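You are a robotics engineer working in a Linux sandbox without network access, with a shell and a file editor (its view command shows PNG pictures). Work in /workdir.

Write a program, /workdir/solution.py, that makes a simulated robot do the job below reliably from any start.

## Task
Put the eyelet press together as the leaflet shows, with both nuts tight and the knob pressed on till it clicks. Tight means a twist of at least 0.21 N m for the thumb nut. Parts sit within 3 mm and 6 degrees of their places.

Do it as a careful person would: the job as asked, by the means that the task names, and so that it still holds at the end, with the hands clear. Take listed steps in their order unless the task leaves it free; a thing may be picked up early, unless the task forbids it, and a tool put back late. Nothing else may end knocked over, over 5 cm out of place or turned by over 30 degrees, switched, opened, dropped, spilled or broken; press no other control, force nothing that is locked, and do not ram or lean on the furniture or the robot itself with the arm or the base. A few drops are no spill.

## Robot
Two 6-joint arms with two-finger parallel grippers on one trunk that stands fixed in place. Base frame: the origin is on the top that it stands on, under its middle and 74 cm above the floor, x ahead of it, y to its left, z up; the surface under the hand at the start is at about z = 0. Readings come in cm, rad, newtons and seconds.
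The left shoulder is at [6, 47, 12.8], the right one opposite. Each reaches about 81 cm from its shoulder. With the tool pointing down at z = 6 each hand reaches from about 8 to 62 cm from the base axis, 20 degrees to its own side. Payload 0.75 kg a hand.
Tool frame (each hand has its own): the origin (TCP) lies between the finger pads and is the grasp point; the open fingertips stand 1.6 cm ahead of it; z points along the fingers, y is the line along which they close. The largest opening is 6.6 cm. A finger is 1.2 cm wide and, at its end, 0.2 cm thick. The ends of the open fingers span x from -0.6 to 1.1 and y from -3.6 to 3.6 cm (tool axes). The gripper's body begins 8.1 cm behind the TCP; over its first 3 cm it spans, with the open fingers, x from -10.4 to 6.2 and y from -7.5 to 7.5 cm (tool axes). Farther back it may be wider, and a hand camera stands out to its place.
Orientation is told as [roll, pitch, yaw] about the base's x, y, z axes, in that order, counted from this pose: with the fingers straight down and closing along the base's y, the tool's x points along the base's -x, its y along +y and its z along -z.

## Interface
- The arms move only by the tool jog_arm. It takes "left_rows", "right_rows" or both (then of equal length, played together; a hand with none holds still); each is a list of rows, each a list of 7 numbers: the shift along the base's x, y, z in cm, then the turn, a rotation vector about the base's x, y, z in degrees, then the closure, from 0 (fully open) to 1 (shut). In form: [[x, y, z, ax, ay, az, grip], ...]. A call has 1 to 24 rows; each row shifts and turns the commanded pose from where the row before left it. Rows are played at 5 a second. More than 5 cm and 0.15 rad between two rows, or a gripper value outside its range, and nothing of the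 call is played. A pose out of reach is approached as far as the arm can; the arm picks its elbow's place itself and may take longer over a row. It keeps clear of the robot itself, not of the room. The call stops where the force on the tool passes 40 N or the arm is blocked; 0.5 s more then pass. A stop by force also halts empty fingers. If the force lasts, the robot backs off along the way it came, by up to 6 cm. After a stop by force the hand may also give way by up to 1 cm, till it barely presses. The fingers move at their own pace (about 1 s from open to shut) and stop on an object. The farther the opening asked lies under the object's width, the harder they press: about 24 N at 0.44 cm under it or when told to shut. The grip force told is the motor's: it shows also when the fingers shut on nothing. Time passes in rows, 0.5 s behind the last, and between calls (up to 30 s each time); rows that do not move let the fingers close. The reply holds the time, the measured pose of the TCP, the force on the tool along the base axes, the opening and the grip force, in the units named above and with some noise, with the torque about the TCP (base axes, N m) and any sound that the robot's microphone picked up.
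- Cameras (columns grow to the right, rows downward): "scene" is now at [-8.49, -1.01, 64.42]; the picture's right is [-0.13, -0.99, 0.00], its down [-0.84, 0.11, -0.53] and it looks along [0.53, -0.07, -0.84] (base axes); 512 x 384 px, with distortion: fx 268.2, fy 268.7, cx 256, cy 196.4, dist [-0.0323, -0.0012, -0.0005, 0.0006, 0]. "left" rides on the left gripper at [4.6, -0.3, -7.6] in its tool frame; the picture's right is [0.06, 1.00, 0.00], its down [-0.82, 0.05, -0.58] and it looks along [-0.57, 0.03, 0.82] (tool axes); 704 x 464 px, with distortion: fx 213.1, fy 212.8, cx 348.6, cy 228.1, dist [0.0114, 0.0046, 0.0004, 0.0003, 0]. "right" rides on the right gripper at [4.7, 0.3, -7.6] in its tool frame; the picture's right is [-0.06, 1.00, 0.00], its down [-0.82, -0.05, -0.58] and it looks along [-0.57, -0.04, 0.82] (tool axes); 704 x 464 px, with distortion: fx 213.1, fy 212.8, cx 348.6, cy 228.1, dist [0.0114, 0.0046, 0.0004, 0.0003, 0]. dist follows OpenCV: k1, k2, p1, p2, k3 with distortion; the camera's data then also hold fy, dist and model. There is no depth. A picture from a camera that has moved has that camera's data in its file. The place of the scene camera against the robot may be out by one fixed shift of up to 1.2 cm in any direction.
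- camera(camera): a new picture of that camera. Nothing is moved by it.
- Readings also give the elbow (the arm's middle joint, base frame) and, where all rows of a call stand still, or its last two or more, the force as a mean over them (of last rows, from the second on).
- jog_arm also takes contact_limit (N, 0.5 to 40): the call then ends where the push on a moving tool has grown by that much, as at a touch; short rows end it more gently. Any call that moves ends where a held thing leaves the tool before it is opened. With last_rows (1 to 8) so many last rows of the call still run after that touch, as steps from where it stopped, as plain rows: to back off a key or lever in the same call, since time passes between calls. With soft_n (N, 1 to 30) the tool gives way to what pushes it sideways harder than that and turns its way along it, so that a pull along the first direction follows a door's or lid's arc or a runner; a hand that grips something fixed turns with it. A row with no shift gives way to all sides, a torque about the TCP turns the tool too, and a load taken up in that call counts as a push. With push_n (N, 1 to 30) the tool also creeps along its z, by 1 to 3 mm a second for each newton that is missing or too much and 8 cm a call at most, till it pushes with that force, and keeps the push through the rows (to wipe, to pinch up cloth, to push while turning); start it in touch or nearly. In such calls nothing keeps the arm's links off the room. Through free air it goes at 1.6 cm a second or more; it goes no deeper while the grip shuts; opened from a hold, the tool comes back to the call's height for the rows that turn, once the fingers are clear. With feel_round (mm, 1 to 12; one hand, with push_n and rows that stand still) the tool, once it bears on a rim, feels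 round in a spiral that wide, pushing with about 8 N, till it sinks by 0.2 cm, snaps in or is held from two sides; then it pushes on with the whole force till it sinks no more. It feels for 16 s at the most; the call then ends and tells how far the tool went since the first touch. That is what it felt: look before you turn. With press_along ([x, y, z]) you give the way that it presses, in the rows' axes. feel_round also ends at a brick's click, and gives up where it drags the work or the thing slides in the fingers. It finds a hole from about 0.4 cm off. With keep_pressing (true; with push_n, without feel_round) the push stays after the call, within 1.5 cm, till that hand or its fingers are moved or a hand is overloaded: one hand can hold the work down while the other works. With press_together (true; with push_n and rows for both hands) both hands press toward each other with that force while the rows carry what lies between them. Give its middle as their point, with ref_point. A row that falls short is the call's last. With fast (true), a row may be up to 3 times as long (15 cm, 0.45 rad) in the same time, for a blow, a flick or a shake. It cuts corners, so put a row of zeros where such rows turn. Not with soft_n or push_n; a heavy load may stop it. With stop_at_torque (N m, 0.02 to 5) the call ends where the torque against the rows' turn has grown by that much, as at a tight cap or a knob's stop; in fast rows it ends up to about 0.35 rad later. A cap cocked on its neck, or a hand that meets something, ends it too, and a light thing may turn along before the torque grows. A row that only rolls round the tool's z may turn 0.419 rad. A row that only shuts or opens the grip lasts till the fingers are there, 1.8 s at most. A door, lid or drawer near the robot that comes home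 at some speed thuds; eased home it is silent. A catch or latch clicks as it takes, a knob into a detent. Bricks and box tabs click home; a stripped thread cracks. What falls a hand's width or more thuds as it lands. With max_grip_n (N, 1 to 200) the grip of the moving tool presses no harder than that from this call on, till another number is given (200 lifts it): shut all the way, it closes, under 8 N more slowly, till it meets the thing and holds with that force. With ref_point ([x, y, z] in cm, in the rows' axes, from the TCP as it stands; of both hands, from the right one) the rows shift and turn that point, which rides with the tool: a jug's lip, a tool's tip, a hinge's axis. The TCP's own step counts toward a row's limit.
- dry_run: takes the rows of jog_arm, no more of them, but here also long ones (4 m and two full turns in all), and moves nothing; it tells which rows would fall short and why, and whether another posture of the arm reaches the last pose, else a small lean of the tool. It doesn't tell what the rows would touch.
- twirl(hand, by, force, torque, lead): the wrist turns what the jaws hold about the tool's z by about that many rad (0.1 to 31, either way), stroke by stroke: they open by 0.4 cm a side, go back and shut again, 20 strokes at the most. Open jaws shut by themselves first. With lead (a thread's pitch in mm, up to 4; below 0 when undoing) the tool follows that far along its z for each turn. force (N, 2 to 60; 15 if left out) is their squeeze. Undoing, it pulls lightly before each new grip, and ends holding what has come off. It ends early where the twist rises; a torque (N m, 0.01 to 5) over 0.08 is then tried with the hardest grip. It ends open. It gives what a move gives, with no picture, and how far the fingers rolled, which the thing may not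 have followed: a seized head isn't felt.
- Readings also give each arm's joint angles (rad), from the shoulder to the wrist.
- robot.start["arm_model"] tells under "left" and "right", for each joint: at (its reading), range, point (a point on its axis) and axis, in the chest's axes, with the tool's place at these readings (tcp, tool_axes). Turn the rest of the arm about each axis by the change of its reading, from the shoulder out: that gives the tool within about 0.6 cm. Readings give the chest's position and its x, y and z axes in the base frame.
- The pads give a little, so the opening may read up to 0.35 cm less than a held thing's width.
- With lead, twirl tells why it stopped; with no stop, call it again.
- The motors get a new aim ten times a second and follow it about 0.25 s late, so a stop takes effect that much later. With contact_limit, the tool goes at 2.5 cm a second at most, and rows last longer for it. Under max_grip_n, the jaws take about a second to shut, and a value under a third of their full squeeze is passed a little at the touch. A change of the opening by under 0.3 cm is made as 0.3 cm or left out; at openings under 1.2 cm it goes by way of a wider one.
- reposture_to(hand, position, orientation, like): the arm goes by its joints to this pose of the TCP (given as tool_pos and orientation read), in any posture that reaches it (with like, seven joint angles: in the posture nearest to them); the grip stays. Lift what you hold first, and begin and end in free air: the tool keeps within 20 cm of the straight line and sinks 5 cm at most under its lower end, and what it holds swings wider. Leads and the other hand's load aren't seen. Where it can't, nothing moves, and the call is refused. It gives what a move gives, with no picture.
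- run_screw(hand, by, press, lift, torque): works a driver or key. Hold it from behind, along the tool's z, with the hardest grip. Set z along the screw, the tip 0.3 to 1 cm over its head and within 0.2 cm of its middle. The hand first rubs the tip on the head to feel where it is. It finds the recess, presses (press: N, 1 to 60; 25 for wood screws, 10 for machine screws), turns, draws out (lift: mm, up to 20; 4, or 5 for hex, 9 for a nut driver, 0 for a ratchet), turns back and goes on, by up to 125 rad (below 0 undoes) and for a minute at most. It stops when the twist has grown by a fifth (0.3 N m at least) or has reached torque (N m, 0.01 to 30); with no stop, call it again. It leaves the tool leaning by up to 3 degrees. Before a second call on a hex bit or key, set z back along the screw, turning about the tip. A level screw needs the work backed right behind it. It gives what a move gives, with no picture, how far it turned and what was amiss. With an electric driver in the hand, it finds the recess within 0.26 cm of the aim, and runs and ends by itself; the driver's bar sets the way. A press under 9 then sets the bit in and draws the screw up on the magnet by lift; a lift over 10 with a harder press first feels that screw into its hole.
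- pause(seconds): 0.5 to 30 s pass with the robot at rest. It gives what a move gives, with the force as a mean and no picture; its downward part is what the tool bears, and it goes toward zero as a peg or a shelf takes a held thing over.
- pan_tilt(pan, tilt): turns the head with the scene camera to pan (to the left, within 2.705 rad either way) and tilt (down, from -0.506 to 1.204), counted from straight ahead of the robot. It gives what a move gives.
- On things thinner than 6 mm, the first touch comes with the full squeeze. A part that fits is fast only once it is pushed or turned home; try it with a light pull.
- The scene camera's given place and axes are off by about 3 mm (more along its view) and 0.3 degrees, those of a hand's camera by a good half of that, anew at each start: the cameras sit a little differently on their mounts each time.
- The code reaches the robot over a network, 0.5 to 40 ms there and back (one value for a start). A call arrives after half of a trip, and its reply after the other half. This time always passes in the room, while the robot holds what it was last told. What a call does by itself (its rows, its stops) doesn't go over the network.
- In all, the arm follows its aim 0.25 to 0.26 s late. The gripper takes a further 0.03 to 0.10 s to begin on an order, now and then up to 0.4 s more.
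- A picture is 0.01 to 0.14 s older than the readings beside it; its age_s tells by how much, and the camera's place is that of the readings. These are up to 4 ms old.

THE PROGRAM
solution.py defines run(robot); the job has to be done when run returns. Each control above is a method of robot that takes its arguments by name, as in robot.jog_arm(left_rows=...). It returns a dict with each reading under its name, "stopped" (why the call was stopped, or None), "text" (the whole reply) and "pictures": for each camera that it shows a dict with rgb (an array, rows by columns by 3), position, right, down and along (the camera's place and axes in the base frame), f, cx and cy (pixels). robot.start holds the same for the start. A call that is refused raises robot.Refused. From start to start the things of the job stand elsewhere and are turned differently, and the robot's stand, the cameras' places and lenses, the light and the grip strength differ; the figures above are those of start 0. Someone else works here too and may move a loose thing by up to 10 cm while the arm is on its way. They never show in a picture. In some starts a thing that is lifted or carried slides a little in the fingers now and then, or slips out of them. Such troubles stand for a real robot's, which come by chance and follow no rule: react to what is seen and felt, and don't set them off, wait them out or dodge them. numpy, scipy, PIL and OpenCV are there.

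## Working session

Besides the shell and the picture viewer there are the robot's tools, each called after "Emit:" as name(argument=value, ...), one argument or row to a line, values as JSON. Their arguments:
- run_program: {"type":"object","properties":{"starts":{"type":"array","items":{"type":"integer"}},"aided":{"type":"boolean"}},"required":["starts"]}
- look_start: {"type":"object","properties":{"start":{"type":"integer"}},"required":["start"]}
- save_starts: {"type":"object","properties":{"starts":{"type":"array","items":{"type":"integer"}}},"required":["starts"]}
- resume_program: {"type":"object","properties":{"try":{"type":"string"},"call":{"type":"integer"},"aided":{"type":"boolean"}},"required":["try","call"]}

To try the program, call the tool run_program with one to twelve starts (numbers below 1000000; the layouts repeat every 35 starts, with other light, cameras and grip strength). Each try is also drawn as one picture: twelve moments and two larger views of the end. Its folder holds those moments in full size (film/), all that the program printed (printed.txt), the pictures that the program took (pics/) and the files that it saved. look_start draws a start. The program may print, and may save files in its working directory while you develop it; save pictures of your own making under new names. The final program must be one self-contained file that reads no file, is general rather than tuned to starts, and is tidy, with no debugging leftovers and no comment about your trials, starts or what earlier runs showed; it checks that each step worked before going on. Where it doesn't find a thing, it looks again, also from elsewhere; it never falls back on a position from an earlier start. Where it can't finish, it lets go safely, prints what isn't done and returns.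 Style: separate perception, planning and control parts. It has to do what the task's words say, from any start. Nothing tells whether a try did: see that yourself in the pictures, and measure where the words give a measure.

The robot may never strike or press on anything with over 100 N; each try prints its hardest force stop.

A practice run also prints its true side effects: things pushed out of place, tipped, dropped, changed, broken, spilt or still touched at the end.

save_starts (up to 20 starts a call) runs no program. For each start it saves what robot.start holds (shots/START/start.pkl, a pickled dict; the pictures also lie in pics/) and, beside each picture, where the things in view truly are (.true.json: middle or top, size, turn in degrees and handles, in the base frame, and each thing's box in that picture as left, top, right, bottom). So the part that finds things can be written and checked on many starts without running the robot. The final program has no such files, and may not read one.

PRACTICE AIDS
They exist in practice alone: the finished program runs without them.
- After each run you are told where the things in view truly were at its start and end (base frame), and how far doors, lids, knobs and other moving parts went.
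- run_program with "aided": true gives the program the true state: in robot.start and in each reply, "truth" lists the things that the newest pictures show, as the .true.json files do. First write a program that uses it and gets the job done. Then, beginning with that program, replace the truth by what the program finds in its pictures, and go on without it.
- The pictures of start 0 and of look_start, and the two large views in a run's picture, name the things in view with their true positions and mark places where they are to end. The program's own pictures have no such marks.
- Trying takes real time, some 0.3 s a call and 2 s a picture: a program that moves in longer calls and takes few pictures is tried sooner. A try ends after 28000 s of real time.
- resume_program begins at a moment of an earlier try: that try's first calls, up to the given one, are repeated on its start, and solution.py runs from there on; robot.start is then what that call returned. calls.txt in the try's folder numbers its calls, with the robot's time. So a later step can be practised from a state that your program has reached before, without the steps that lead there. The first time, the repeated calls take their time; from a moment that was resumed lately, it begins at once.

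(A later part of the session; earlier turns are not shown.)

```bash
cd /workdir && cat src/e_world.py src/g_control.py
```

```text
# ======================================================================================
# Perception, second half: what lies where.
# ======================================================================================

# Tints as log(red / green) and log(blue / green), once the board has been scaled to BOARD_RGB.
BOARD_RGB = np.array([190, 155, 110])
PALETTE = {
    "bench": [(0.18, -0.31), (0.3, -0.5), (-0.24, -0.17), (-0.08, -0.28)],
    "brass": [(0.03, -0.55), (0.25, -0.9), (0.45, -1.3)],
    "orange": [(0.55, -0.65)],
    "red": [(0.9, -0.15)],
    "blue": [(-0.27, 0.25)],
    "grey": [(0.03, -0.08)],
}
COLOURS = list(PALETTE)
BENCH_X, BENCH_Y = (-37, 35), (-58, 58)     # where parts are looked for, in the frame of the bed


class ColourMap:
    """A view at half size: each pixel's colour, and whether known things explain it."""

    def __init__(self, view, board, scenery):
        self.view = view
        image = view.image[::2, ::2]
        wood = list(itertools.product(np.arange(*BOARD_X), np.arange(*BOARD_Y), [0.05]))
        wood = apply(board.pose, wood)
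        wood = image[self.pixels(wood[view.shows(wood, scenery)])]
        rgb = image * (BOARD_RGB / np.median(wood + 1, 0) if len(wood) else 1) + 8
        tints = np.log(rgb[..., ::2] / rgb[..., 1:2])
        self.colour = np.argmin([np.min([norm(tints - tint, axis=2) for tint in PALETTE[name]], 0)
                                 for name in COLOURS], 0).astype(np.int8)
        self.brightness = rgb[..., 1].astype(np.int16)
        pixels = 2.0 * np.dstack(np.indices(self.colour.shape)[::-1])
        self.ground = view.on_level(pixels, 0).astype(np.float32)
        known = (TABLE.distance(self.ground) > 0.1) | ~view.shows(self.ground, [])
        self.explained = known.reshape(self.colour.shape)
        for body in scenery:
            self.explain(body)

    def pixels(self, points):
        """The rows and columns where points appear."""
        return tuple(np.rint(self.view.project(points) / 2).astype(int).T[::-1])

    def _covered(self, body, grow):
        return body.hides(self.view.eye, self.ground, grow).reshape(self.colour.shape)

    def _coloured_like(self, body):
        return np.isin(COLOURS, body.colours)[self.colour]

    def explain(self, body):
        if body.colours:
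            self.explained |= self._covered(body, 0.3 + body.berth) & self._coloured_like(body)

    def compare(self, body):
        """The share of the pixels just outside a body that have its colour, and its brightness."""
        inside, coloured = self._covered(body, 0.1), self._coloured_like(body) & ~self.explained
        rim = self._covered(body, 0.45) & ~inside
        return (rim & coloured).sum() / (rim.sum() + 1), self.brightness[inside & coloured]


class Space:
    """The cells of the space above the bench in which the views agree on an unexplained colour."""

    PITCH = 0.5

    def __init__(self, maps, board, scenery):
        ticks = [np.arange(*span, self.PITCH) for span in (BENCH_X, BENCH_Y, (-0.6, 18))]
        self.board, self.frame = board, board.pose @ pose([each[0] for each in ticks])
        self.size = [len(each) for each in ticks]
        x, y, z = np.meshgrid(*ticks, indexing="ij", sparse=True)
        cells = np.argwhere((z < 7) | (abs(x) < 7) & (abs(y) < 11))
        colours = np.concatenate([self._vote(self.points(some), maps, scenery)
                                  for some in np.array_split(cells, 24)])
        self.cells, self.colours = cells[colours > 0], np.array(COLOURS)[colours[colours > 0]]
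        for body in scenery:
            self.remove(body, 0.25)

    @staticmethod
    def _vote(points, maps, scenery):
        """For each point the colour that most views agree on, or else that of the bench."""
        votes, news = np.zeros((2, len(points), len(COLOURS)), np.int8)
        for each in maps:
            seen = np.flatnonzero(votes[:, 0] <= len(maps) / 3)
            seen = seen[each.view.shows(points[seen], scenery)]
            pixels = each.pixels(points[seen])
            votes[seen, each.colour[pixels]] += 1
            news[seen, each.colour[pixels]] += ~each.explained[pixels]
        return ((votes >= 0.6 * votes.sum(1, keepdims=True)) & (news >= 2)).argmax(1)

    def points(self, cells):
        return apply(self.frame, self.PITCH * cells)

    def remove(self, body, margin):
        kept = body.distance(self.points(self.cells)) > margin
        self.cells, self.colours = self.cells[kept], self.colours[kept]

    def blobs(self, colours):
        """Groups of cells of some colours that hang together and have the first one among them."""
        chosen = np.isin(self.colours, colours)
        cells, first = self.cells[chosen], self.colours[chosen] == colours[0]
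        plan = np.zeros(self.size[:2], np.uint8)
        plan[cells[:, 0], cells[:, 1]] = 1
        plan = cv2.dilate(plan, None, iterations=len(colours) - 1)
        labels = cv2.connectedComponents(plan)[1][cells[:, 0], cells[:, 1]]
        return [cells[labels == label] for label in np.flatnonzero(np.bincount(labels[first]) >= 4)]

    def _best_place(self, kind, at, blob):
        """The most of a blob that a part takes in as it is shifted level, and its pose there."""
        strides = np.array([1024 * 128, 128, 1])
        middle = np.array([512, 512, 64])
        own = np.rint(apply(inv(self.frame) @ at, kind.filling) / self.PITCH).astype(int)
        pairs = np.nonzero(blob[:, None, 2] == own[:, 2])
        shifts = (blob @ strides)[pairs[0]] - (own @ strides)[pairs[1]]
        shifts, counts = np.unique(np.r_[shifts, 0] + middle @ strides, return_counts=True)
        best = shifts[counts >= 0.9 * counts.max(), None] // strides % (2 * middle) - middle
        shift = best[norm(best - best.mean(0), axis=1).argmin()]
        return counts.max(), shifted(at, self.frame[:3, :3] @ (self.PITCH * shift))

    def placements(self, kind, blob, effort):
        """Rough poses of a part in a blob: on the bench, or as high as the blob's top."""
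        points = self.points(blob)
        x, y, _ = points.mean(0)
        floor = BOARD_TOP * (self.board.distance(np.array([[x, y, BOARD_TOP / 2]]))[0] < 0)
        for rest in kind.rests:
            raised = points[:, 2].max() - np.ptp(kind.shape.corners @ rest[2])
            for level in (floor, raised) if raised > floor + 0.5 else (floor,):
                places = [self._best_place(kind, kind.resting(R, np.array([x, y, level])), blob)
                          for R in kind.attitudes(rest, 15)]
                for count, at in sorted(places, key=lambda place: -place[0])[:4 * effort]:
                    if count * effort > 0.14 * len(kind.filling):
                        yield at


def levelled(part, rests, degrees):
    """A part's pose, set true if it is within so many degrees of a way of resting."""
    up = part.pose[2, :3]
    levels = [rest[2] @ turn for rest in rests for turn in part.kind.turns]
    level = max(levels, key=lambda way: way @ up)
    turn = swing(level, up) if angle_between(level, up) < degrees * DEG else np.eye(3)
    return part.pose @ pose(part.shape.middle - turn @ part.shape.middle, turn)


def guess(part, at, shift, turn):
    """A pose with its covariance, for a part that may shift, and turn about its middle."""
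    return at, spread_in(pose(apply(at, part.shape.middle)), at, shift, turn)


class Inventory:
    """Tells which part lies where, from views all over the bench."""

    SURE, LIKELY = 0.85, 0.62
    # Each kind comes before those that could be mistaken for a piece of it.
    ORDER = [HEAD, RAM, KNOB, EDGE_GUIDE, LEVER, BOTTOM_DIE, PIN, NUT, TOP_DIE, SPRING, PLUNGER]

    def __init__(self, world, views, fixed):
        self.world, self.fixed = world, fixed
        self.maps = [ColourMap(view, world.board, fixed) for view in views]
        self.space = Space(self.maps, world.board, fixed)

    def place_parts(self):
        loose = sorted(self.world.loose, key=lambda part: self.ORDER.index(part.kind))
        earlier = [(part.kind, part.pose) for part in loose if part.pose is not None]
        for part in loose:
            part.pose = None
        for effort, needed in ((1, self.SURE), (3, self.LIKELY)):
            for part in loose:
                if part.pose is None:
                    last_seen = [at for kind, at in earlier if kind is part.kind]
                    self._find(part, last_seen, effort, needed)

    def _fit(self, part, at, shift, turn):
        middle = apply(at, part.shape.middle)
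        maps = sorted(self.maps, key=lambda each: norm(each.view.eye - middle))
        maps = list(itertools.islice((m for m in maps if m.view.shows(middle[None], [])[0]), 4))
        views = [each.view for each in maps]
        return self.world.refit(part, views, guess(part, at, shift, turn)), part.pose, maps

    def _flaws(self, part, maps):
        """What tells against a fit: overlap with other things, a rim left over, a wrong shade."""
        filling = apply(part.pose, part.kind.filling)
        others = {*self.fixed, *self.world.things} - {part, self.world.board}
        overlap = sum((other.distance(filling) < 0).mean() for other in others)
        spills, shades = zip(*(each.compare(part) for each in maps))
        low, high = part.kind.looks.brightness
        shades = np.concatenate(shades)
        wrong_shade = ((shades > low) & (shades < high)).sum() <= len(shades) / 2
        return overlap + 1.3 * np.mean(spills) + 0.2 * wrong_shade

    def _best(self, part, fits, count):
        rated = [(0.0, None)] * count
        for likeness, part.pose, maps in sorted(fits, key=lambda fit: -fit[0]):
            if likeness > rated[-1][0]:
                rated.append((likeness - self._flaws(part, maps), part.pose))
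                rated = sorted(rated, key=lambda fit: -fit[0])[:count]
        return [fit for fit in rated if fit[0] > 0]

    def _search(self, part, guesses):
        fits = [self._fit(part, at, (0.4, 0.4, 0.3), (3, 3, 10)) for at in guesses]
        best = self._best(part, fits, 4)
        best += self._best(part, [self._fit(part, at, 0.2, 6) for _, at in best], 1)
        return max(best, key=lambda fit: fit[0], default=(0, None))

    def _find(self, part, earlier, effort, needed):
        score, at = self._search(part, earlier)
        if score < 0.95:
            fresh = [at for blob in self.space.blobs(part.colours)
                     for at in self.space.placements(part.kind, blob, effort)]
            score, at = self._search(part, earlier + fresh)
        part.pose = at if score > needed else None
        if score > needed:
            self._settle(part)
            self.space.remove(part, 0.6)
            for each in self.maps:
                each.explain(part)

    def _settle(self, part):
        """Take a part to rest in one of its usual ways, unless the views tell otherwise."""
        likeness, free, _ = self._fit(part, part.pose, 0.1, 2)
        at = levelled(part, part.kind.rests[:3], 9)
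        if not np.allclose(at, free):
            low = apply(at, part.shape.corners)[:, 2].min()
            floor = next((z for z in (0, BOARD_TOP) if abs(z - low) < 0.3), low)
            at = shifted(at, (floor - low) * EZ)
            if self._fit(part, at, (0.2, 0.2, 0.03), (0.1, 0.1, 4))[0] > likeness - 0.08:
                part.tilt_doubt = 0.35
                return
        part.pose, part.tilt_doubt = free, 2.0


class World:
    """What is known of the work place. The bed fixes the frame, even if its board slides."""

    def __init__(self):
        self.bed = self.board = self.leaflet = self.surroundings = None
        self.parts = [Part(step.kind) for step in LEAFLET]
        self.seated = []

    @property
    def fixture(self):
        return [self.bed, self.board, *self.seated]

    @property
    def loose(self):
        return [part for part in self.parts if part not in self.seated]

    @property
    def things(self):
        return [self.bed, self.board, self.leaflet, *(p for p in self.parts if p.pose is not None)]

    def place_bed(self, at):
        self.bed = Body(bed_shape(), at, colours=("blue",))
        self.board = Body(board_shape(), at, colours=())
        self.leaflet = Body(leaflet_shape(), at @ pose([24.1, 0, -BOARD_TOP]), 0.8, COLOURS[1:])
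        self.surroundings = Body(surroundings_shape(), at, 0.5, COLOURS[1:])

    def _move_bed(self, view, at):
        """Stand the bed level at a pose, taking along a view that has been placed against it."""
        at = pose([*at[:2, 3], BOARD_TOP], rot(yaw_of(at) * EZ))
        view.pose = at @ inv(self.bed.pose) @ view.pose
        self.place_bed(at)

    def locate_bed(self, view):
        """Find bed and leaflet in an overview; the mast's foot tells where the camera truly is."""
        red, green, blue = np.moveaxis(view.image + 5, 2, 0)
        fits = []
        for ratio in (1.3, 1.15, 1.0):
            mask = np.uint8((blue > 1.17 * ratio * red) & (blue > ratio * green))
            _, _, stats, middles = cv2.connectedComponentsWithStats(mask)
            for middle in middles[stats[:, cv2.CC_STAT_AREA] > 300]:
                top = view.on_level(middle, BOARD_TOP + BED_TOP)[0]
                bed = Body(bed_shape(), pose(top - BED_TOP * EZ))
                fit = Alignment(bed, [view], [bed], [], spread((1.5, 1.5, 0.6), (0.3, 0.3, 5)))
                fits.append((fit.search().refine().agreement, bed.pose))
        agreement, at = max(fits, key=lambda fit: fit[0], default=(0, None))
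        if agreement < 0.5:
            return False
        self.place_bed(at)
        self.register(view, spread_in(at, view.pose, 0.3, (0.3, 0.3, 1)))
        self._move_bed(view, camera_pose(view.picture) @ inv(view.pose) @ at)
        mast = Body(MAST.shape, pose())
        Alignment(mast, [view], [mast], [], spread((0.8, 0.8, 0.05), 0.1), 1.5).search().refine()
        self._move_bed(view, inv(mast.pose) @ self.bed.pose)
        self.fit_leaflet([view], 4)
        return True

    def fit_leaflet(self, views, aside):
        doubt = spread((0.5, aside, 0.05), (0.1, 0.1, 2))
        Alignment(self.leaflet, views, [self.leaflet], self.fixture, doubt).search().refine()

    def fix(self, part):
        """Count a part as seated; it is then known well enough to be passed closely."""
        self.seated.append(part)
        part.berth = self.bed.berth

    def host(self, step):
        return next((part for part in self.seated if part.kind is step.host), None)

    def seat(self, step):
        """Where a step's part belongs, given how its host sits."""
        if step.host is None:
            return self.bed.pose @ step.seat
        return self.host(step).pose @ inv(step_of(step.host).seat) @ step.seat

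    def review_seat(self, step, views):
        """The same, after a new look at the host."""
        if host := self.host(step):
            at = self.seat(step_of(step.host))
            level, cocked = spread(0.06, (0.7, 0.3, 0.3)), spread(0.15, (4, 1, 0.7))
            self.refit(host, views, (at, level), (at, cocked))
        return self.seat(step)

    def register(self, view, doubt):
        """Refine a view's pose on the bed, the board and the seated parts."""
        return Alignment(view, [view], self.fixture, self.things, doubt, 4).search().refine()

    def refit(self, part, views, *guesses, margin=0.07):
        """Fit a part from guesses, each a pose and its covariance; the first leads by a margin.

        Returns its likeness: about 1 where the views bear out the usual share of its edges.
        """
        part.pose = guesses[0][0]
        if part.kind is SPRING:     # its outline is ragged, and its coils pass for its ends
            views, margin = views + [view.stripes(part) for view in views], max(margin, 0.13)
        fits = []
        for part.pose, covariance in guesses:
            fit = Alignment(part, views, [part], self.things, covariance, 2).search().refine()
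            fits.append((fit.agreement - margin * bool(fits), fit.agreement, part.pose))
        _, agreement, part.pose = max(fits, key=lambda fit: fit[0])
        return agreement / part.kind.looks.clarity


# ======================================================================================
# Control: one arm with its gripper and camera.
# ======================================================================================

FULL_GRIP, LIGHT_GRIP = 200, 10     # N


class Arm:
    """Moves a hand to true poses, making up for the soft joints' sag and friction."""

    def __init__(self, robot, name):
        self.robot, self.name = robot, name
        self.side = 1 if name == "left" else -1
        self.linkage = Linkage(self.side)
        self.deviation = Deviation(self.linkage)
        self.held, self.load = None, None   # the part in the fingers, and its body in tool axes
        self.q = self.picture = self.read_mount = self.mount = None
        self.sounds, self.grip = [], FULL_GRIP
        self._read(robot.start)
        self.closure = float(np.clip(1 - self.opening / FULL_OPENING, 0, 1))
        self._forget_command()

    @property
    def pose(self):
        return self.deviation.true_pose(self.q)

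    @property
    def bodies(self):
        return self.linkage.bodies(self.pose, self.opening)

    @property
    def lag(self):
        return self.linkage.joints(self.command) - self.q

    def _read(self, reply):
        roll, pitch, yaw = reply[f"{self.name}_orientation"]
        turn = rot(EZ * yaw) @ rot(EY * pitch) @ rot(EX * roll) @ POINTING_DOWN
        angles = np.delete(reply[f"{self.name}_joint angles"], 2)
        angles[[0, 3, 5]] *= -self.side
        self._set_reading(pose(reply[f"{self.name}_tool_pos"], turn), angles)
        self.opening = reply[f"{self.name}_opening"]
        self.twist = -turn[:, 2] @ reply[f"{self.name}_moment"]
        if reply.get("heard"):
            self.sounds.append(str(reply["heard"]))

    def _set_reading(self, tool, angles):
        """Merge the rounded readings of the tool's pose and of the joints."""
        weights = np.repeat([0.08, 1], 3)
        J = weights[:, None] * self.linkage.jacobian(angles)
        error = weights * gap(self.linkage.tool(angles), tool)
        q = angles + np.linalg.solve(J.T @ J + np.eye(6), J.T @ error)
        self.deviation.travel(0 if self.q is None else norm(q - self.q))
        self.q = q
        self.carry_along()

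    def carry_along(self):
        if self.held:
            self.held.pose = self.pose @ self.load.pose

    def note_hold(self, part):
        """Take the part, where it is now, to be fixed in the fingers; None for empty fingers."""
        self.held, self.load = part, part and Body(part.shape, inv(self.pose) @ part.pose)

    def holding_at(self, at):
        """The tool pose that puts the held part at a pose, or at its nearest twin."""
        self.carry_along()
        self.held.pose = self.held.nearest_twin(self.held.pose, at)
        self.note_hold(self.held)
        return at @ inv(self.load.pose)

    def _flex(self, force, point, q):
        """How far the joints give when a point of the tool exerts a force in N."""
        wrench = np.r_[force, np.cross(self.linkage.tool(q)[:3, :3] @ point, force)]
        return self.linkage.SOFTNESS * (wrench @ self.linkage.jacobian(q))

    def _slack(self, q):
        burden = self._flex(self.held.kind.weight * EZ, self.load.middle, q) if self.held else 0
        return self.linkage.slack(q) + burden

    def _forget_command(self):
        self.command = self.linkage.tool(self.q + self.linkage.slack(self.q).mean(0))
        self.trim, self.held_short = np.zeros(6), False

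    def take_command(self):
        """Command the present pose outright, so that later rows count from a known one."""
        self._forget_command()
        R = self.command[:3, :3] @ POINTING_DOWN
        angles = [math.atan2(R[2, 1], R[2, 2]), -math.asin(R[2, 0]), yaw_of(R)]
        with contextlib.suppress(self.robot.Refused):
            self._read(self.robot.reposture_to(
                hand=self.name, position=self.command[:3, 3].tolist(), orientation=angles))

    def _row(self, step):
        return np.r_[step[:3], step[3:] / DEG, self.closure].tolist()

    def may_reach(self, *path):
        """Whether the robot, which shields its own body, would let the hand go through poses."""
        rows = [self._row(gap(*pair)) for pair in itertools.pairwise((self.pose, *path))]
        return "fall short" not in self.robot.dry_run(**{f"{self.name}_rows": rows})["text"]

    def _jog(self, commands, longest_turn=0.149, **options):
        """Play one row, or more if it is too long, to each commanded pose."""
        rows = []
        for command in commands:
            step = gap(self.command, command)
            count = int(max(norm(step[:3]) / 4.95, norm(step[3:]) / longest_turn)) + 1
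            rows += [self._row(step / count)] * count
            self.command = command
        for first in range(0, len(rows), 24):
            reply = self.robot.jog_arm(**{f"{self.name}_rows": rows[first:first + 24]}, **options)
            self._read(reply)
            self.held_short |= "out of reach" in reply["text"]
            if reply["stopped"]:
                self._forget_command()
                raise Mishap(reply["stopped"])

    def follow(self, path):
        """Go through true poses, one for each row."""
        q, lag, commands = self.deviation.joints_for(nudged(self.pose, self.trim)), self.lag, []
        for tool in path:
            before, q = q, self.deviation.joints_for(nudged(tool, self.trim))
            lag = (lag + 20 * (q - before)).clip(*self._slack(q))
            commands.append(self.linkage.tool(q + lag))
        self._jog(commands)

    def glide(self, goal, stride=0.7):
        """A short straight move."""
        start, step = self.pose, gap(self.pose, goal)
        count = int(max(norm(step[:3]), 15 * norm(step[3:])) / stride) + 1
        self.follow([between(start, goal, share) for share in np.r_[0.2, 1:count + 1] / count])

    def withdraw(self, shift):
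        self.trim = np.zeros(6)
        self.glide(shifted(self.pose, shift))

    def aim(self, goal, direction, point, tolerance=0.07):
        """Keep coming up to a pose along a direction till a point of the tool is in line.

        Each run-up turns every joint the same way, so that what it misses by can be trimmed away.
        """
        back = shifted(goal, -0.7 * direction)
        end = self.deviation.joints_for(goal)
        run = end - self.deviation.joints_for(back)
        run[:3] = np.copysign(np.abs(run[:3]).clip(0.007), run[:3])
        run_up = [self.deviation.true_pose(end - share * run) for share in (1, 1, 0.5, 0.15, 0)]
        for attempt in range(6):
            self.follow([back] + run_up)
            if norm(gap(self.pose, goal)[:3]) > 0.7:
                raise Mishap(f"something is in the way of the {self.name} hand")
            self.trim += (0.35 if self.trim.any() else 0.7) * gap(self.pose, goal).clip(-0.3, 0.3)
            miss = np.cross(apply(goal, point) - apply(self.pose, point), direction)
            if norm(miss) < tolerance * (1 + 0.15 * attempt):
                return

    def slide(self, goal, direction, stride=0.8):
        """Go on along a direction up to a pose, giving way sideways; returns how far is left."""
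        while (left := gap(self.pose, goal)[:3] @ direction) > 0.1:
            start, step = self.pose, min(stride, left + 0.05)
            in_line = between(start, shifted(goal, -left * direction), 0.5)
            self.follow([shifted(in_line, share * step * direction) for share in (0.5, 1)])
            if gap(start, self.pose)[:3] @ direction < 0.5 * step:
                break
        return gap(self.pose, goal)[:3] @ direction

    def _bearing(self, force, point, q):
        """The command under which a point of the tool bears on a thing with a force in N."""
        return self.linkage.tool(q + self._slack(q).mean(0) + self._flex(force, point, q))

    def press(self, force, point=PAD, at=None):
        q = self.q if at is None else self.deviation.joints_for(at)
        command = self._bearing(force, point, q)
        self._jog([between(self.command, command, share) for share in (0.25, 0.5, 0.75, 1)])

    def work_in(self, force, lean, point):
        """Push with a force while leaning to all sides in turn with another."""
        sides = swing(EZ, force) @ np.array(turns(8)) @ EX
        self._jog([self._bearing(each, point, self.q)
                   for each in (0.7 * force, force, force, *(force + lean * sides), force)])
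        self.relax()

    def relax(self):
        self.press(np.zeros(3))

    def set_opening(self, opening, grip=FULL_GRIP):
        closure = float(np.clip(1 - opening / FULL_OPENING, 0, 1))
        options = {} if grip == self.grip else {"max_grip_n": grip}
        if options or abs(closure - self.closure) > 0.01:
            self.closure, self.grip = closure, grip
            self._jog([self.command], **options)

    def rolled(self, tool, angle):
        """A tool pose turned about its own z till the last joint is at an angle."""
        return tool @ pose(rotation=rot((angle - self.deviation.joints_for(tool)[5]) * EZ))

    def roll(self, tool, angle, stride):
        """Turn the last joint to an angle while the others rest, in balance, at a pose."""
        q = self.deviation.joints_for(nudged(tool, self.trim))
        rest = (q + self.linkage.slack(q).mean(0))[:5]
        angles = np.linspace(self.q[5], angle, int(abs(angle - self.q[5]) / stride) + 2)
        self._jog([self.linkage.tool(np.r_[rest, each]) for each in angles], longest_turn=0.415)

    def settle(self, goal, tolerance):
        """Trim away what the hand has drifted off a pose."""
        for _ in range(4):
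            drift = gap(self.pose, goal)
            self.trim[:3] += 0.4 * drift[:3].clip(-0.3, 0.3)
            if norm(drift[:3] * [1, 1, 0.6]) < tolerance:
                return
            self.glide(goal)

    def _take_picture(self):
        self.picture = self.robot.camera(camera=self.name)["pictures"][self.name]

    def calibrate_camera(self):
        """Find the camera's true place on the hand from the fingers in its picture."""
        self._take_picture()
        self.read_mount = inv(self.linkage.tool(self.q)) @ camera_pose(self.picture)
        view = View(self.picture, self.read_mount, pose(), [])
        fingers = fingers_at(pose(), self.opening)
        Alignment(view, [view], fingers, [], spread(0.17, 0.17)).search().refine()
        self.mount = view.pose

    def view_from(self, tool, others):
        """The last picture's camera at a tool pose, with the robot's parts that it may see."""
        own = self.linkage.bodies(tool, self.opening)
        return View(self.picture, tool, self.mount, own[:2] + own[4:] + others + [MAST])

    def view(self, others):
        self._take_picture()
        self._set_reading(camera_pose(self.picture) @ inv(self.read_mount), self.q)
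        return self.view_from(self.pose, others)
```

```bash
cd /workdir && cat src/f_plan.py; cat dev/wrap.py; cat mk.py; cat mis.sh tr.sh
```

```text
# ======================================================================================
# Planning: clear routes, grasps, and where the free hand watches from.
# ======================================================================================

class Mishap(Exception):
    """A step went otherwise than planned."""


class Obstacles:
    """Things to keep clear of. Room is the gap beyond a thing's berth, told up to AMPLE."""

    AMPLE = 3.0

    def __init__(self, bodies, daring=0.0):
        self.bodies, self.daring = bodies, daring
        self.skeletons = [body.skeleton for body in bodies]
        self.reach = np.array([[body.berth + self.AMPLE] for body in bodies])
        self.low = np.array([points.min(0) for points in self.skeletons]) - self.reach
        self.high = np.array([points.max(0) for points in self.skeletons]) + self.reach

    def room(self, movers):
        """The room that the movers have at each obstacle."""
        room = np.full(len(self.bodies), self.AMPLE)
        for mover in movers:
            points = mover.skeleton
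            low, high = points.min(0), points.max(0)
            for i in np.flatnonzero(((high > self.low) & (low < self.high)).all(1)):
                body, theirs, reach = self.bodies[i], self.skeletons[i], self.reach[i]
                ours = points[((points > self.low[i]) & (points < self.high[i])).all(1)]
                theirs = theirs[((theirs > low - reach) & (theirs < high + reach)).all(1)]
                for solid, near in ((body, ours), (mover, theirs)):
                    if len(near):
                        room[i] = min(room[i], solid.distance(near).min() - body.berth)
        return room + self.daring

    def room_for_arm(self, linkage, tool, opening, load=None):
        """The same for an arm, with its own upper arm last. The load's pose is in tool axes."""
        *movers, upper_arm, _ = linkage.bodies(tool, opening)
        own = upper_arm.distance(np.vstack([body.corners for body in movers[:3]])).min() - 2.0
        if load:
            movers.append(Body(load.shape, tool @ load.pose))
        return np.r_[self.room(movers), min(own, self.AMPLE)]


def between(A, B, share):
    return nudged(A, share * gap(A, B))


def drawn_in(linkage, tool, reach):
    """The tool pose drawn level toward the shoulder till the wrist is within reach of it."""
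    wrist = tool[:3, 3] - linkage.HAND * tool[:3, 2] - linkage.shoulder
    excess = norm(wrist[:2]) - math.sqrt(max(reach ** 2 - wrist[2] ** 2, 20.0 ** 2))
    return shifted(tool, -max(excess, 0) * unit(wrist * [1, 1, 0]))


class Router:
    """Finds a clear way for one arm, as one tool pose for each row; slower where it is tight."""

    MARGIN = 1.2

    def __init__(self, linkage, obstacles, opening, load):
        self.linkage, self.obstacles, self.opening, self.load = linkage, obstacles, opening, load

    def room(self, tool):
        return self.obstacles.room_for_arm(self.linkage, tool, self.opening, self.load).min()

    def _escape(self, tool):
        """The end of the roomiest short straight move out of a tight place."""
        def roominess(end):
            rooms = [self.room(between(tool, end, share)) for share in (0.15, 0.35, 0.6, 1)]
            return min(rooms) + 0.2 * rooms[-1] - 0.05 * self.linkage.strain(end)

        directions = [tipped(azimuth, EZ) @ tipped(slant) @ EZ
                      for azimuth in range(0, 360, 45) for slant in (35, 70)]
        ends = [shifted(tool, 4.5 * way) for way in (EZ, -tool[:3, 2], *directions)]
        return max(ends, key=roominess)

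    def _ways_out(self, tool):
        ways, firsts = [], [[tool], [tool, shifted(tool, -5 * tool[:3, 2])]]
        if self.room(tool) < self.MARGIN:
            firsts.append([tool, self._escape(tool)])
        for first in firsts:
            ways.append(first)
            for height in (10, 16, 22, 28, 34):
                rise = height - first[-1][2, 3]
                if rise > 1:
                    high = drawn_in(self.linkage, shifted(first[-1], rise * EZ), 58.5)
                    ways.append(first + [high])
        return ways + [way + [drawn_in(self.linkage, way[-1], 44)] for way in ways
                       if way[-1][2, 3] > 15]

    def _length(self, A, B):
        step = gap(A, B)
        return norm(step[:3]) + 10 * norm(step[3:])

    def _leg(self, A, B, needed):
        """The poses from A to B, or None if they come too near to something."""
        qa, qb = self.linkage.joints(A), self.linkage.joints(B)
        straight = norm(gap(A, B)[3:]) < 0.1 and abs(qa[0] - qb[0]) < 0.3
        shares = np.linspace(0, 1, 9)

        def at(share):
            return between(A, B, share) if straight else self.linkage.tool(qa + share * (qb - qa))

        steps = [gap(*pair) for pair in itertools.pairwise(map(at, shares))]
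        lengths = np.cumsum([0] + [max(norm(s[:3]), 32 * norm(s[3:])) + 1e-6 for s in steps])
        poses, done, room = [], 0.0, self.room(A)
        while done < lengths[-1]:
            done += np.clip(1.0 + 1.3 * room, 1.0, 3.6 if self.load else 4.4)
            tool = at(np.interp(done, lengths, shares))
            room = self.room(tool)
            if room < needed(tool):
                return None
            poses.append(tool)
        return poses

    def route(self, start, goal):
        ends = [(start, min(self.room(start), 0.1)), (goal, self.room(goal))]

        def needed(tool):
            return min(self.MARGIN, *(room - 0.15 + 0.1 * max(self._length(end, tool) - 4, 0)
                                      for end, room in ends))

        outs, ins = ([way for way in self._ways_out(end)
                      if all(self.linkage.strain(T) < np.inf for T in way[1:])]
                     for end in (start, goal))
        options = [list(itertools.pairwise(a + b[::-1])) for a in outs for b in ins]
        options.sort(key=lambda pairs: sum(self._length(*pair) + 1 for pair in pairs))
        if self.room(start) < 0.3:
            escape = self._escape(start)
            options.sort(key=lambda pairs: not np.allclose(pairs[0][1], escape))
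        legs = {}
        for option in options:
            keys = [A.tobytes() + B.tobytes() for A, B in option]
            if any(legs.get(key, []) is None for key in keys):
                continue
            for key, (A, B) in zip(keys, option):
                legs[key] = legs.get(key) or self._leg(A, B, needed)
                if legs[key] is None:
                    break
            else:
                return [tool for key in keys for tool in legs[key]]
        return None


PAD = np.array([0.2, 0, FINGERTIP])     # the point between the fingertips, in tool axes
LOOK_FROM = 4.5                         # how far short of a grasp the hand takes its last look
LIFT = 1.5                              # how far a part is lifted straight up, at least
HOVER = 2.0                             # how far short of its first gate a part arrives


def backed(tool, distance):
    return shifted(tool, -distance * tool[:3, 2])


@dataclass(eq=False)
class Grasp:
    tool: np.ndarray    # in the part's frame
    width: float
    cost: float

    @property
    def wide(self):
        return self.width + 1.1

    @property
    def loose(self):
        return self.width + 0.7


@lru_cache(maxsize=None)
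def grasps_of(kind):
    itself, grasps = Obstacles([Body(kind.shape, pose(), 0)]), []
    bites = ((0.3, 0.5), (0.7, 0.0), (1.2, 0.15))
    for (height, closing, width), aside, degrees, (bite, cost) in itertools.product(
            kind.holds, kind.asides, range(-180, 180, 10), bites):
        by_its_ends = abs(closing[2]) > 0.5
        if by_its_ends and kind.is_round and abs(degrees) > 10:
            continue
        along = tipped(degrees, closing) @ (EX if by_its_ends else -EZ)
        R = np.c_[np.cross(closing, along), closing, along]
        tool = pose(height * EZ + aside * EY - R @ (PAD - bite * EZ), R)
        bodies = [*fingers_at(tool, width + 0.1), *fingers_at(backed(tool, 2), width + 0.4),
                  Body(GRIPPER, backed(tool, -1.5))]
        if itself.room(bodies).min() > 0:
            grasps.append(Grasp(tool, width, cost + 0.3 * aside ** 2))
    return grasps


def squared_up(part, tool, grasp):
    """The pose in which the pads leave a part as they close on it."""
    at = part.nearest_twin(part.pose, tool @ inv(grasp.tool))
    pads = at @ grasp.tool @ pose(EZ)
    aside = (tool[:3, 3] - pads[:3, 3]) @ tool[:3, 1]
    squared = nudged(pads, np.r_[aside * tool[:3, 1], rotvec(swing(pads[:3, 1], tool[:3, 1]))])
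    return squared @ inv(pads) @ at


class Station:
    """A pose in which a part rests, with what it costs to hold it there in each way."""

    def __init__(self, kind, at, hands, grasps=None):
        self.pose, self.grasps = at, grasps or grasps_of(kind)
        self.hands = hands      # for each hand its linkage and its obstacles
        self.tools = np.array([[at @ S @ g.tool for S in kind.symmetries] for g in self.grasps])
        self.costs = np.full((len(hands), *self.tools.shape[:2]), np.inf)
        for grasp, twin in np.argwhere(self.tools[:, :, 2, 2] < -0.3):
            tool = self.tools[grasp, twin]
            lean = math.acos(min(-tool[2, 2], 1))
            for hand, (linkage, _) in enumerate(hands):
                self.costs[hand, grasp, twin] = linkage.strain(tool) + lean ** 2
        self.checked = set()

    def shun(self, tool):
        """Make holds dearer that are like one that has failed."""
        alike = np.einsum("gtij,ij->gt", self.tools[..., :3, :3], tool[:3, :3]) > 2.8
        self.costs += 0.5 * (alike & (norm(self.tools[..., :3, 3] - tool[:3, 3], axis=2) < 2))

    def check(self, hand, grasp):
        """Look into the best twin for a hand and grasp; False if that changes its cost."""
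        way = hand, grasp, self.costs[hand, grasp].argmin()
        if way in self.checked:
            return True
        self.checked.add(way)
        self.costs[way] += self.trouble(*self.hands[hand], self.grasps[grasp], self.tools[way[1:]])
        return False

    def tool(self, hand, grasp):
        return self.tools[grasp, self.costs[hand, grasp].argmin()]

    def trouble(self, linkage, obstacles, grasp, tool):
        worst = 0.0
        for at in (tool, backed(tool, 2), backed(tool, LOOK_FROM), shifted(tool, LIFT * EZ)):
            room = obstacles.room_for_arm(linkage, at, grasp.wide).min()
            if room < 0:
                return np.inf
            worst = max(worst, 0.5 * linkage.strain(at) + 2 * max(0.4 - room, 0))
        return worst


class Seat(Station):
    """A part's place in the press."""

    def __init__(self, step, at, hands):
        super().__init__(step.kind, at, hands)
        self.step, self.axis = step, at[:3, 2]

    def shortfall(self, linkage, obstacles, grasp, tool):
        """How far short of the seat the fingers have to let go."""
        def clear(short):
            at = shifted(tool, short * self.axis)
            return obstacles.room_for_arm(linkage, at, grasp.loose).min() > 0

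        shorts = np.arange(self.step.snug, self.step.drop + 0.01, 0.2)
        return next(filter(clear, shorts)) if clear(shorts[-1]) else np.inf

    def trouble(self, linkage, obstacles, grasp, tool):
        short = self.shortfall(linkage, obstacles, grasp, tool)
        if short == np.inf:
            return np.inf
        worst = 0.0
        for at in (backed(shifted(tool, short * self.axis), 2),
                   shifted(tool, (self.step.gates[0] + HOVER) * self.axis)):
            if obstacles.room_for_arm(linkage, at, grasp.loose).min() < 0:
                return np.inf
            cramped = max(1 - obstacles.room([Body(GRIPPER, at)]).min(), 0)
            worst = max(worst, 0.5 * linkage.strain(at) + 2 * cramped)
        return worst + short


def free_places(kind, rests, bed, obstacles):
    """Poses in which a part can be set down on the board, clear of everything else."""
    places = []
    for x, y in itertools.product((-8, 2, 12), (-31, -22, -14, -6, 6, 14, 22, 31)):
        for rotation in (R for rest in rests for R in kind.attitudes(rest, 45)):
            at = kind.resting(rotation, apply(bed.pose, [x, y, 0]))
            if obstacles.room([Body(kind.shape, shifted(at, 0.8 * EZ))]).min() > 0.6:
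                places.append(at)
    return places


@dataclass(eq=False)
class Move:
    """Taking a part and leaving it elsewhere."""

    hand: int
    grasp: Grasp
    take: np.ndarray    # the tool's poses
    leave: np.ndarray
    target: Station


def first_move(sources, stops, seat, regrasps):
    """The first move of the cheapest way from a source to the seat with so many regrasps."""
    grasp_costs = np.array([grasp.cost for grasp in seat.grasps])
    best = {station: station.costs.min(2) for station in (*sources, *stops, seat)}
    for _ in range(6000):
        layers = [sources, *[stops] * regrasps, [seat]]
        arrived, trail = np.zeros(1), []
        for here, there in itertools.pairwise(layers):
            taking, leaving = (np.array([(best[each] + grasp_costs / 2).ravel() for each in layer])
                               for layer in (here, there))
            holding = arrived[:, None] + taking
            total = holding.min(0) + leaving
            arrived = total.min(1)
            trail.append((here, there, holding.argmin(0), total.argmin(1)))
        if arrived[0] == np.inf:
            return None
        index, sound = 0, True
        for here, there, came_from, held_by in reversed(trail):
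            way = divmod(held_by[index], len(grasp_costs))
            target, index = there[index], came_from[held_by[index]]
            for station in (target, here[index]):
                sound &= station.check(*way)
                best[station][way] = station.costs[way].min()
        if sound:
            take, leave = sources[index].tool(*way), target.tool(*way)
            return Move(way[0], seat.grasps[way[1]], take, leave, target)
    return None


def easiest_stop(stops, hand):
    """The best of some stations for a hand that can only keep its one grasp."""
    while stops := [stop for stop in stops if stop.costs[hand].min() < np.inf]:
        stop = min(stops, key=lambda each: each.costs[hand].min())
        if stop.check(hand, 0):
            return stop
    return None


class HoleSearch:
    """Where to try next for a hole that may lie a little off the place where it was seen."""

    DOUBT, CAPTURE = 0.08, 0.07

    def __init__(self, axis):
        ticks = np.linspace(-0.24, 0.24, 13)
        self.places = np.array(list(itertools.product(ticks, ticks, [0]))) @ swing(EZ, axis).T
        self.axis = axis
        self.belief = self._near(np.zeros(3), self.DOUBT)

    def _near(self, offset, width):
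        return np.exp(-(np.cross(self.places - offset, self.axis) ** 2).sum(1) / (2 * width ** 2))

    def best(self):
        return max(self.places, key=lambda place: self.belief @ self._near(place, self.CAPTURE))

    def missed_at(self, offset):
        self.belief *= 1 - 0.9 * self._near(offset, self.CAPTURE)


def retreat(arm, obstacles):
    """The roomiest short shift that takes loosened fingers to where they can open and shut."""
    tool, options = arm.pose, []
    for slant in (0, -20, 20, -40, 40):
        direction, cost = -tipped(slant, tool[:3, 1]) @ tool[:3, 2], 0.01 * abs(slant)
        for way in range(1, 7):
            at = shifted(tool, way * direction)
            rooms = obstacles.room_for_arm(arm.linkage, at, arm.opening)
            cost += 0.01 + ((0.6 - rooms).clip(0) ** 2).sum() + 10 * max(-rooms.min(), 0)
            if way >= 3:
                play = min(obstacles.room(fingers_at(at, gape)).min() for gape in (0, 2, 4))
                at_end = 3 * max(0.3 - play, 0) + min(0.1 * arm.linkage.strain(at), 3)
                options.append((cost + at_end, way * direction))
    return min(options, key=lambda option: option[0])[1]


def gazing(eye, target, mount):
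    """The tool pose whose camera is at eye and has the target just beyond the fingertips."""
    sight = unit(target - eye)
    across = unit(np.cross(EZ, sight))
    along = tipped(22, across) @ sight
    R = np.c_[np.cross(across, along), across, along]
    return pose(eye - R @ mount[:3, 3], R)


def vantages(arm, obstacles, target, merit):
    """Tool poses from which to watch a target, the best first; merit rates a pose from 0 to 1."""
    options = [(-0.25, arm.pose)]
    for azimuth, pitch, distance in itertools.product(
            range(0, 360, 15), (12, 25, 40, 55), (16, 20, 26)):
        eye = target + distance * tipped(azimuth, EZ) @ tipped(-pitch) @ EX
        tool = gazing(eye, target, arm.mount)
        options.append((0.1 * arm.linkage.strain(tool), tool))
    rated = [(merit(tool) * (1 - cost), tool) for cost, tool in options if cost < 0.6]
    for _, tool in sorted(rated, key=lambda option: -option[0]):
        if obstacles.room_for_arm(arm.linkage, tool, arm.opening).min() > 1.0:
            yield tool


# ---------------------------------------------------------------- development only
import pickle as _pickle, time as _time, traceback as _tb
class _Proxy:
    def __init__(s, robot):
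        s._r = robot; s.Refused = robot.Refused; s.start = robot.start; s.log = [dict(call='start', kw={}, r=s._pack(robot.start), t=_time.time())]; s.n = 0; s.truth = robot.start.get('truth'); s.pics = {}
    def _pack(s, r):
        r = dict(r)
        if r.get('pictures'):
            r['pictures'] = {k: {**p, 'rgb': cv2.imencode('.jpg', p['rgb'][..., ::-1], [cv2.IMWRITE_JPEG_QUALITY, 96, cv2.IMWRITE_JPEG_SAMPLING_FACTOR, cv2.IMWRITE_JPEG_SAMPLING_FACTOR_444])[1], 'jpg': 1} for k, p in r['pictures'].items()}
        return r
    def __getattr__(s, name):
        f = getattr(s._r, name)
        def g(**kw):
            t = _time.time(); s.n += 1
            r = f(**kw); s.log.append(dict(call=name, n=s.n, kw=kw, r=s._pack(r), t=t, dt=_time.time() - t))
            for p in (r.get('pictures') or {}).values(): p['n'] = s.n
            if r.get('truth'): s.truth = r['truth']; _moved(s.truth)
            extra = [l for l in r.get('text', '').split('\n') if l and not l.startswith(('left_', 'right_', 'time_s', 'chest', 'head pan', 'truth', 'left joints allow', 'right joints allow'))]
            if extra and name != 'camera': say('   >', name, ' | '.join(extra)[:400])
            return r
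        return g
_LAST = {}
def _moved(th):
    held = [a.held.kind.name for a in _C[0].arms if a.held] if _C else []
    for t in th:
        c = np.array(t.get('centre') or t.get('top')); old = _LAST.setdefault(t['name'], []); n = 2 if t['name'] in ('thumb nut', 'return spring') else 1
        if t['name'] not in [s.kind.name for s in LEAFLET] + ['press bed', 'press kit board', 'press leaflet']: continue
        d = [norm(c - o['centre']) for o in old]
        if len(old) < n and min(d, default=9) > 1.5: old.append(t); continue
        i = int(np.argmin(d))
        if n == 2 and d[i] > .6 and len(old) == 2:
            same = [k for k in range(2) if any(u is not t and u['name'] == t['name'] and norm(np.array(u['centre']) - old[k]['centre']) < .6 for u in th)]
            if same: i = 1 - same[0]
        if (d[i] > .45 or abs(t['tilt'] - old[i]['tilt']) > 8):
            if t['name'] not in held: say('   TRUTH', t['name'], old[i]['centre'], '->', t['centre'], t['tilt'], t['yaw'])
            old[i] = t
_P = None; _T = open('trace.txt', 'w')
def say(*a): print(_P.n if _P else 0, *a, file=_T, flush=True)
def note(tag, **k):
    if _P: _P.log.append(dict(call='note', tag=tag, n=_P.n, **k))
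def _g(d): return '[%5.1f %5.1f %5.1f mm %4.1f %4.1f %4.1f]' % (*(d[:3] * 10), *(d[3:] / DEG))
def _patch(cls, name):
    def deco(f):
        old = getattr(cls, name); setattr(cls, name, lambda s, *a, **k: f(old, s, *a, **k))
    return deco
_C = []
def _state():
    c = _C[0]; w = c.world
    return dict(bed=w.bed and w.bed.pose, leaflet=w.leaflet and w.leaflet.pose, parts=[p.pose for p in w.parts], seated=[w.parts.index(p) for p in w.seated],
                arms=[dict(pose=a.pose, opening=a.opening, held=a.held and w.parts.index(a.held), state=a.deviation.state.copy(), cov=a.deviation.covariance.copy(), mount=a.mount, read_mount=a.read_mount, command=a.command, trim=a.trim.copy(), closure=a.closure) for a in c.arms])
@_patch(Cell, '__init__')
def _(old, s, *a): old(s, *a); _C[:] = [s]
@_patch(View, '__init__')
def _(old, s, picture, *a): old(s, picture, *a); s.n = picture.get('n', 0)
@_patch(World, 'register')
def _(old, s, view, *a, **k):
    T = view.pose; fit = old(s, view, *a, **k); say('      register', _g(gap(T, view.pose)), '%.2f' % fit.agreement, sum(map(len, fit.outlines)))
    note('view', pic=view.n, pose=view.pose, before=T, mount=view.mount, state=_state()); return fit
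@_patch(Alignment, 'refine')
def _(old, s, *a, **k):
    old(s, *a, **k)
    if isinstance(s.mover, Part) and _R: say('        try', _g(gap(s.start, s.mover.pose)), '%.2f' % s.agreement)
    return s
_R = []
@_patch(World, 'refit')
def _(old, s, part, views, *a, **k):
    if _Q: return old(s, part, views, *a, **k)
    T = part.pose; _R[:] = a[1:]; r = old(s, part, views, *a, **k); _R.clear(); say('     refit', part.kind.name, _g(gap(T, part.nearest_twin(part.pose, T))) if T is not None else "-", '%.2f' % r, 'at', _g(gap(pose(), part.nearest_twin(inv(s.bed.pose) @ part.pose, pose()))), [v.n for v in views])
    note('refit', part=s.parts.index(part) if part in s.parts else None, pics=[v.n for v in views], before=T, state=_state()); return r
_F = []; _Q = []; _S = {}
@_patch(Inventory, '_search')
def _(old, s, part, g): r = old(s, part, g); _S[part] = r[0]; return r
@_patch(Inventory, 'place_parts')
def _(old, s):
    t = _time.time(); _Q.append(1); old(s); _Q.clear(); note('inventory', state=_state(), pics=[m.view.n for m in s.maps])
    say('INVENTORY', len(s.maps), 'views %.0fs' % (_time.time() - t), *['%s:%.0f%s' % (p.kind.name.split()[-1][:3], 100 * _S[p], 'NONE' if p.pose is None else '' if angle_between(p.pose[:3, 2] * np.sign(p.pose[2, 2] if p.kind in (SPRING, RAM, EDGE_GUIDE) else 1), EZ) < .02 else '/%.0f' % (angle_between(p.pose[:3, 2], EZ) / DEG)) for p in s.world.loose])
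@_patch(Arm, 'work_in')
def _(old, s, *a): T = s.pose; old(s, *a); say('    work_in', _g(gap(T, s.pose)))
@_patch(Arm, '_jog')
def _(old, s, *a, **k):
    old(s, *a, **k)
    if _F: _F.append(_F[0]())
def _traced(name):
    @_patch(Arm, name)
    def _(old, s, goal, d, *a, **k):
        point = s.load.pose[:3, 3] if s.load else PAD
        B = np.eye(3) if abs(d[2]) > .99 else swing(EZ, -d); f = lambda: '%.0f,%.0f,%.0f' % tuple((apply(s.pose, point) - apply(goal, point)) @ B * 100 + .0); _F[:] = [f]
        try: return old(s, goal, d, *a, **k)
        finally: say('    ' + name, ' '.join(_F[1:]), '|', '%.1f %.1f %.1f' % tuple(gap(goal, s.pose)[3:] / DEG), 'F', *[e for e in _P.log if e['call'] == 'jog_arm'][-1]['r'][s.name + '_ft_force']); _F.clear()
_traced('aim'); _traced('slide')
@_patch(Arm, 'follow')
def _(old, s, path): old(s, path); say('       follow', s.name, len(path), _g(gap(path[-1], s.pose)))
@_patch(Arm, 'set_opening')
def _(old, s, o, *a, **k):
    n = _P.n; old(s, o, *a, **k)
    if _P.n > n: say('    opening', s.name, '%.2f -> %.2f' % (o, s.opening))
@_patch(Mishap, '__init__')
def _(old, s, *a): Exception.__init__(s, *a); say('!! MISHAP', *a)
@_patch(Assembler, 'do')
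def _(old, s, step, *a):
    say('STEP', LEAFLET.index(step), step.kind.name, 'real %.0f' % (_time.time() - _P.log[0]['t'])); note('step', i=LEAFLET.index(step), state=_state()); return old(s, step, *a)
@_patch(Handler, 'plan')
def _(old, s, *a, **k):
    t = _time.time(); m = old(s, *a, **k); L = s.arms[m.hand].linkage
    f = lambda T: '%s lean %2.0f az %4.0f q5 %4.0f' % (T[:3, 3].round(1), angle_between(T[:3, 2], -EZ) / DEG, np.arctan2(T[1, 2], T[0, 2]) / DEG, L.joints(T)[5] / DEG)
    say('  plan', 'LR'[m.hand], m.grasp.cost, '|', f(m.take), '|', f(m.leave), type(m.target).__name__, '%.1fs' % (_time.time() - t)); return m
@_patch(Fitter, 'stroke')
def _(old, s, arm, tool, *a):
    r = old(s, arm, tool, *a); say('   stroke', np.array(r[0]), r[1], gap(tool, arm.pose)[:3]); return r
_run = run
def run(robot):
    global _P
    _P = _Proxy(robot); _moved(_P.truth or []); t0 = _time.time()
    np.set_printoptions(precision=2, suppress=True, linewidth=200)
    try: _run(_P)
    except Exception: print(_tb.format_exc().split('\n')[-2]); say(_tb.format_exc())
    finally:
        say('END real %.0f s, in calls %.0f s' % (_time.time() - t0, sum(e.get('dt', 0) for e in _P.log)))
        if _C: note('end', state=_state())
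        _pickle.dump(_P.log, open('log.pkl', 'wb'))
"""mk.py EXPERIMENT [RUN STEP|end]: build solution.py for development"""
import sys,glob,pickle,numpy as np
src=''.join(open(f).read() for f in sorted(glob.glob('/workdir/src/[a-y]_*.py')))
res='None'
if len(sys.argv)>2:
    log=pickle.load(open(sorted(glob.glob(f'/workdir/runs/{sys.argv[2]}*/log.pkl'),key=len)[0],'rb'))
    e=[e for e in log if (e.get('tag')=='step' and str(e['i'])==sys.argv[3]) or e.get('tag')==sys.argv[3]][0]; print('resume after call',e['n'])
    def r(x):
        if isinstance(x,np.ndarray): return 'np.array(%r)'%x.tolist()
        if isinstance(x,dict): return '{'+','.join('%r:%s'%(k,r(v)) for k,v in x.items())+'}'
        if isinstance(x,list): return '['+','.join(map(r,x))+']'
        return repr(x)
    res=r(e['state'])
x='' if sys.argv[1]=='-' else '\nRESUME='+res+'\n'+open('/workdir/dev/aid.py').read()+''.join(open(f'/workdir/dev/{n}.py').read() for n in sys.argv[1].split(','))
open('/workdir/solution.py','w').write(src+x+open('/workdir/dev/wrap.py').read())
#!/bin/bash
W=${W:-170} ./tr.sh $1 | grep -v "opening" | awk -v k=${2:-4} '/MISHAP/{for(i=1;i<=n;i++)if(i>n-k)print b[i]; n=0; print; next}{b[++n]=$0}'
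#!/bin/bash
# tr.sh RUN [from to]
grep -v "follow\|register\|  try" $(ls -d /workdir/runs/$1 /workdir/runs/$1* 2>/dev/null | head -1)/trace.txt | awk -v a=${2:-0} -v b=${3:-99999} '$1+0>=a && $1+0<=b && $1 ~ /^[0-9]+$/ || /Error/' | sed 's/  */ /g' | cut -c1-${W:-300}
```

```bash
cd /workdir && ls runs | tail -30; cat dev/t40.py; cat dev/ed.py; ls dev
```

```text
035_start78
035_start80
035_start82
035_start94
035_start96
036_start104
037_start111
037_start116
037_start119
037_start120
037_start121
037_start122
037_start123
037_start124
037_start125
037_start126
037_start136
037_start139
038_start143
038_start146
038_start150
038_start151
038_start162
038_start163
038_start164
038_start165
038_start167
038_start168
038_start169
038_start171
exec(open('/workdir/dev/lib.py').read())
log=load(sys.argv[1]); ims=[]
for n in map(int,sys.argv[2:]):
    e=[e for e in log if e.get('tag')=='refit' and e['n']==n][-1]; w=world_of(e['state']); p=w.parts[e['part']]
    for k in e['pics']:
        v=view_of(log,k); sc=float(np.clip(0.36*norm(v.eye-p.middle),2,7))
        ims.append(label(draw(v,[p],w.things,sc,(300,400)),str(k)))
sheet(ims,4)
def sub(p,*pairs):
    p='/workdir/'+p; s=open(p).read()
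    for a,b in zip(pairs[::2],pairs[1::2]):
        assert s.count(a)==1,(p,a,s.count(a)); s=s.replace(a,b)
    open(p,'w').write(s)
def span(p,a,b,new):
    p='/workdir/'+p; s=open(p).read(); i=s.index(a); j=s.index(b,i+1) if b else len(s); open(p,'w').write(s[:i]+new+s[j:])
aid.py
calib.py
ed.py
fit0.py
lib.py
mont.py
old_geom.py
shapes0.py
survey.py
survey2.py
t1.py
t10.py
t11.py
t12.py
t13.py
t14.py
t15.py
t16.py
t17.py
t18.py
t19.py
t2.py
t20.py
t21.py
t22.py
t23.py
t24.py
t25.py
t26.py
t27.py
t28.py
t29.py
t3.py
t30.py
t31.py
t32.py
t33.py
t34.py
t35.py
t36.py
t37.py
t4.py
t40.py
t41.py
t42.py
t43.py
t5.py
t6.py
t7.py
t8.py
t9.py
wrap.py
x1.py
x10.py
x11.py
x12.py
x2.py
x3.py
x4.py
x5.py
x6.py
x7.py
x8.py
x9.py
x_lib.py
```

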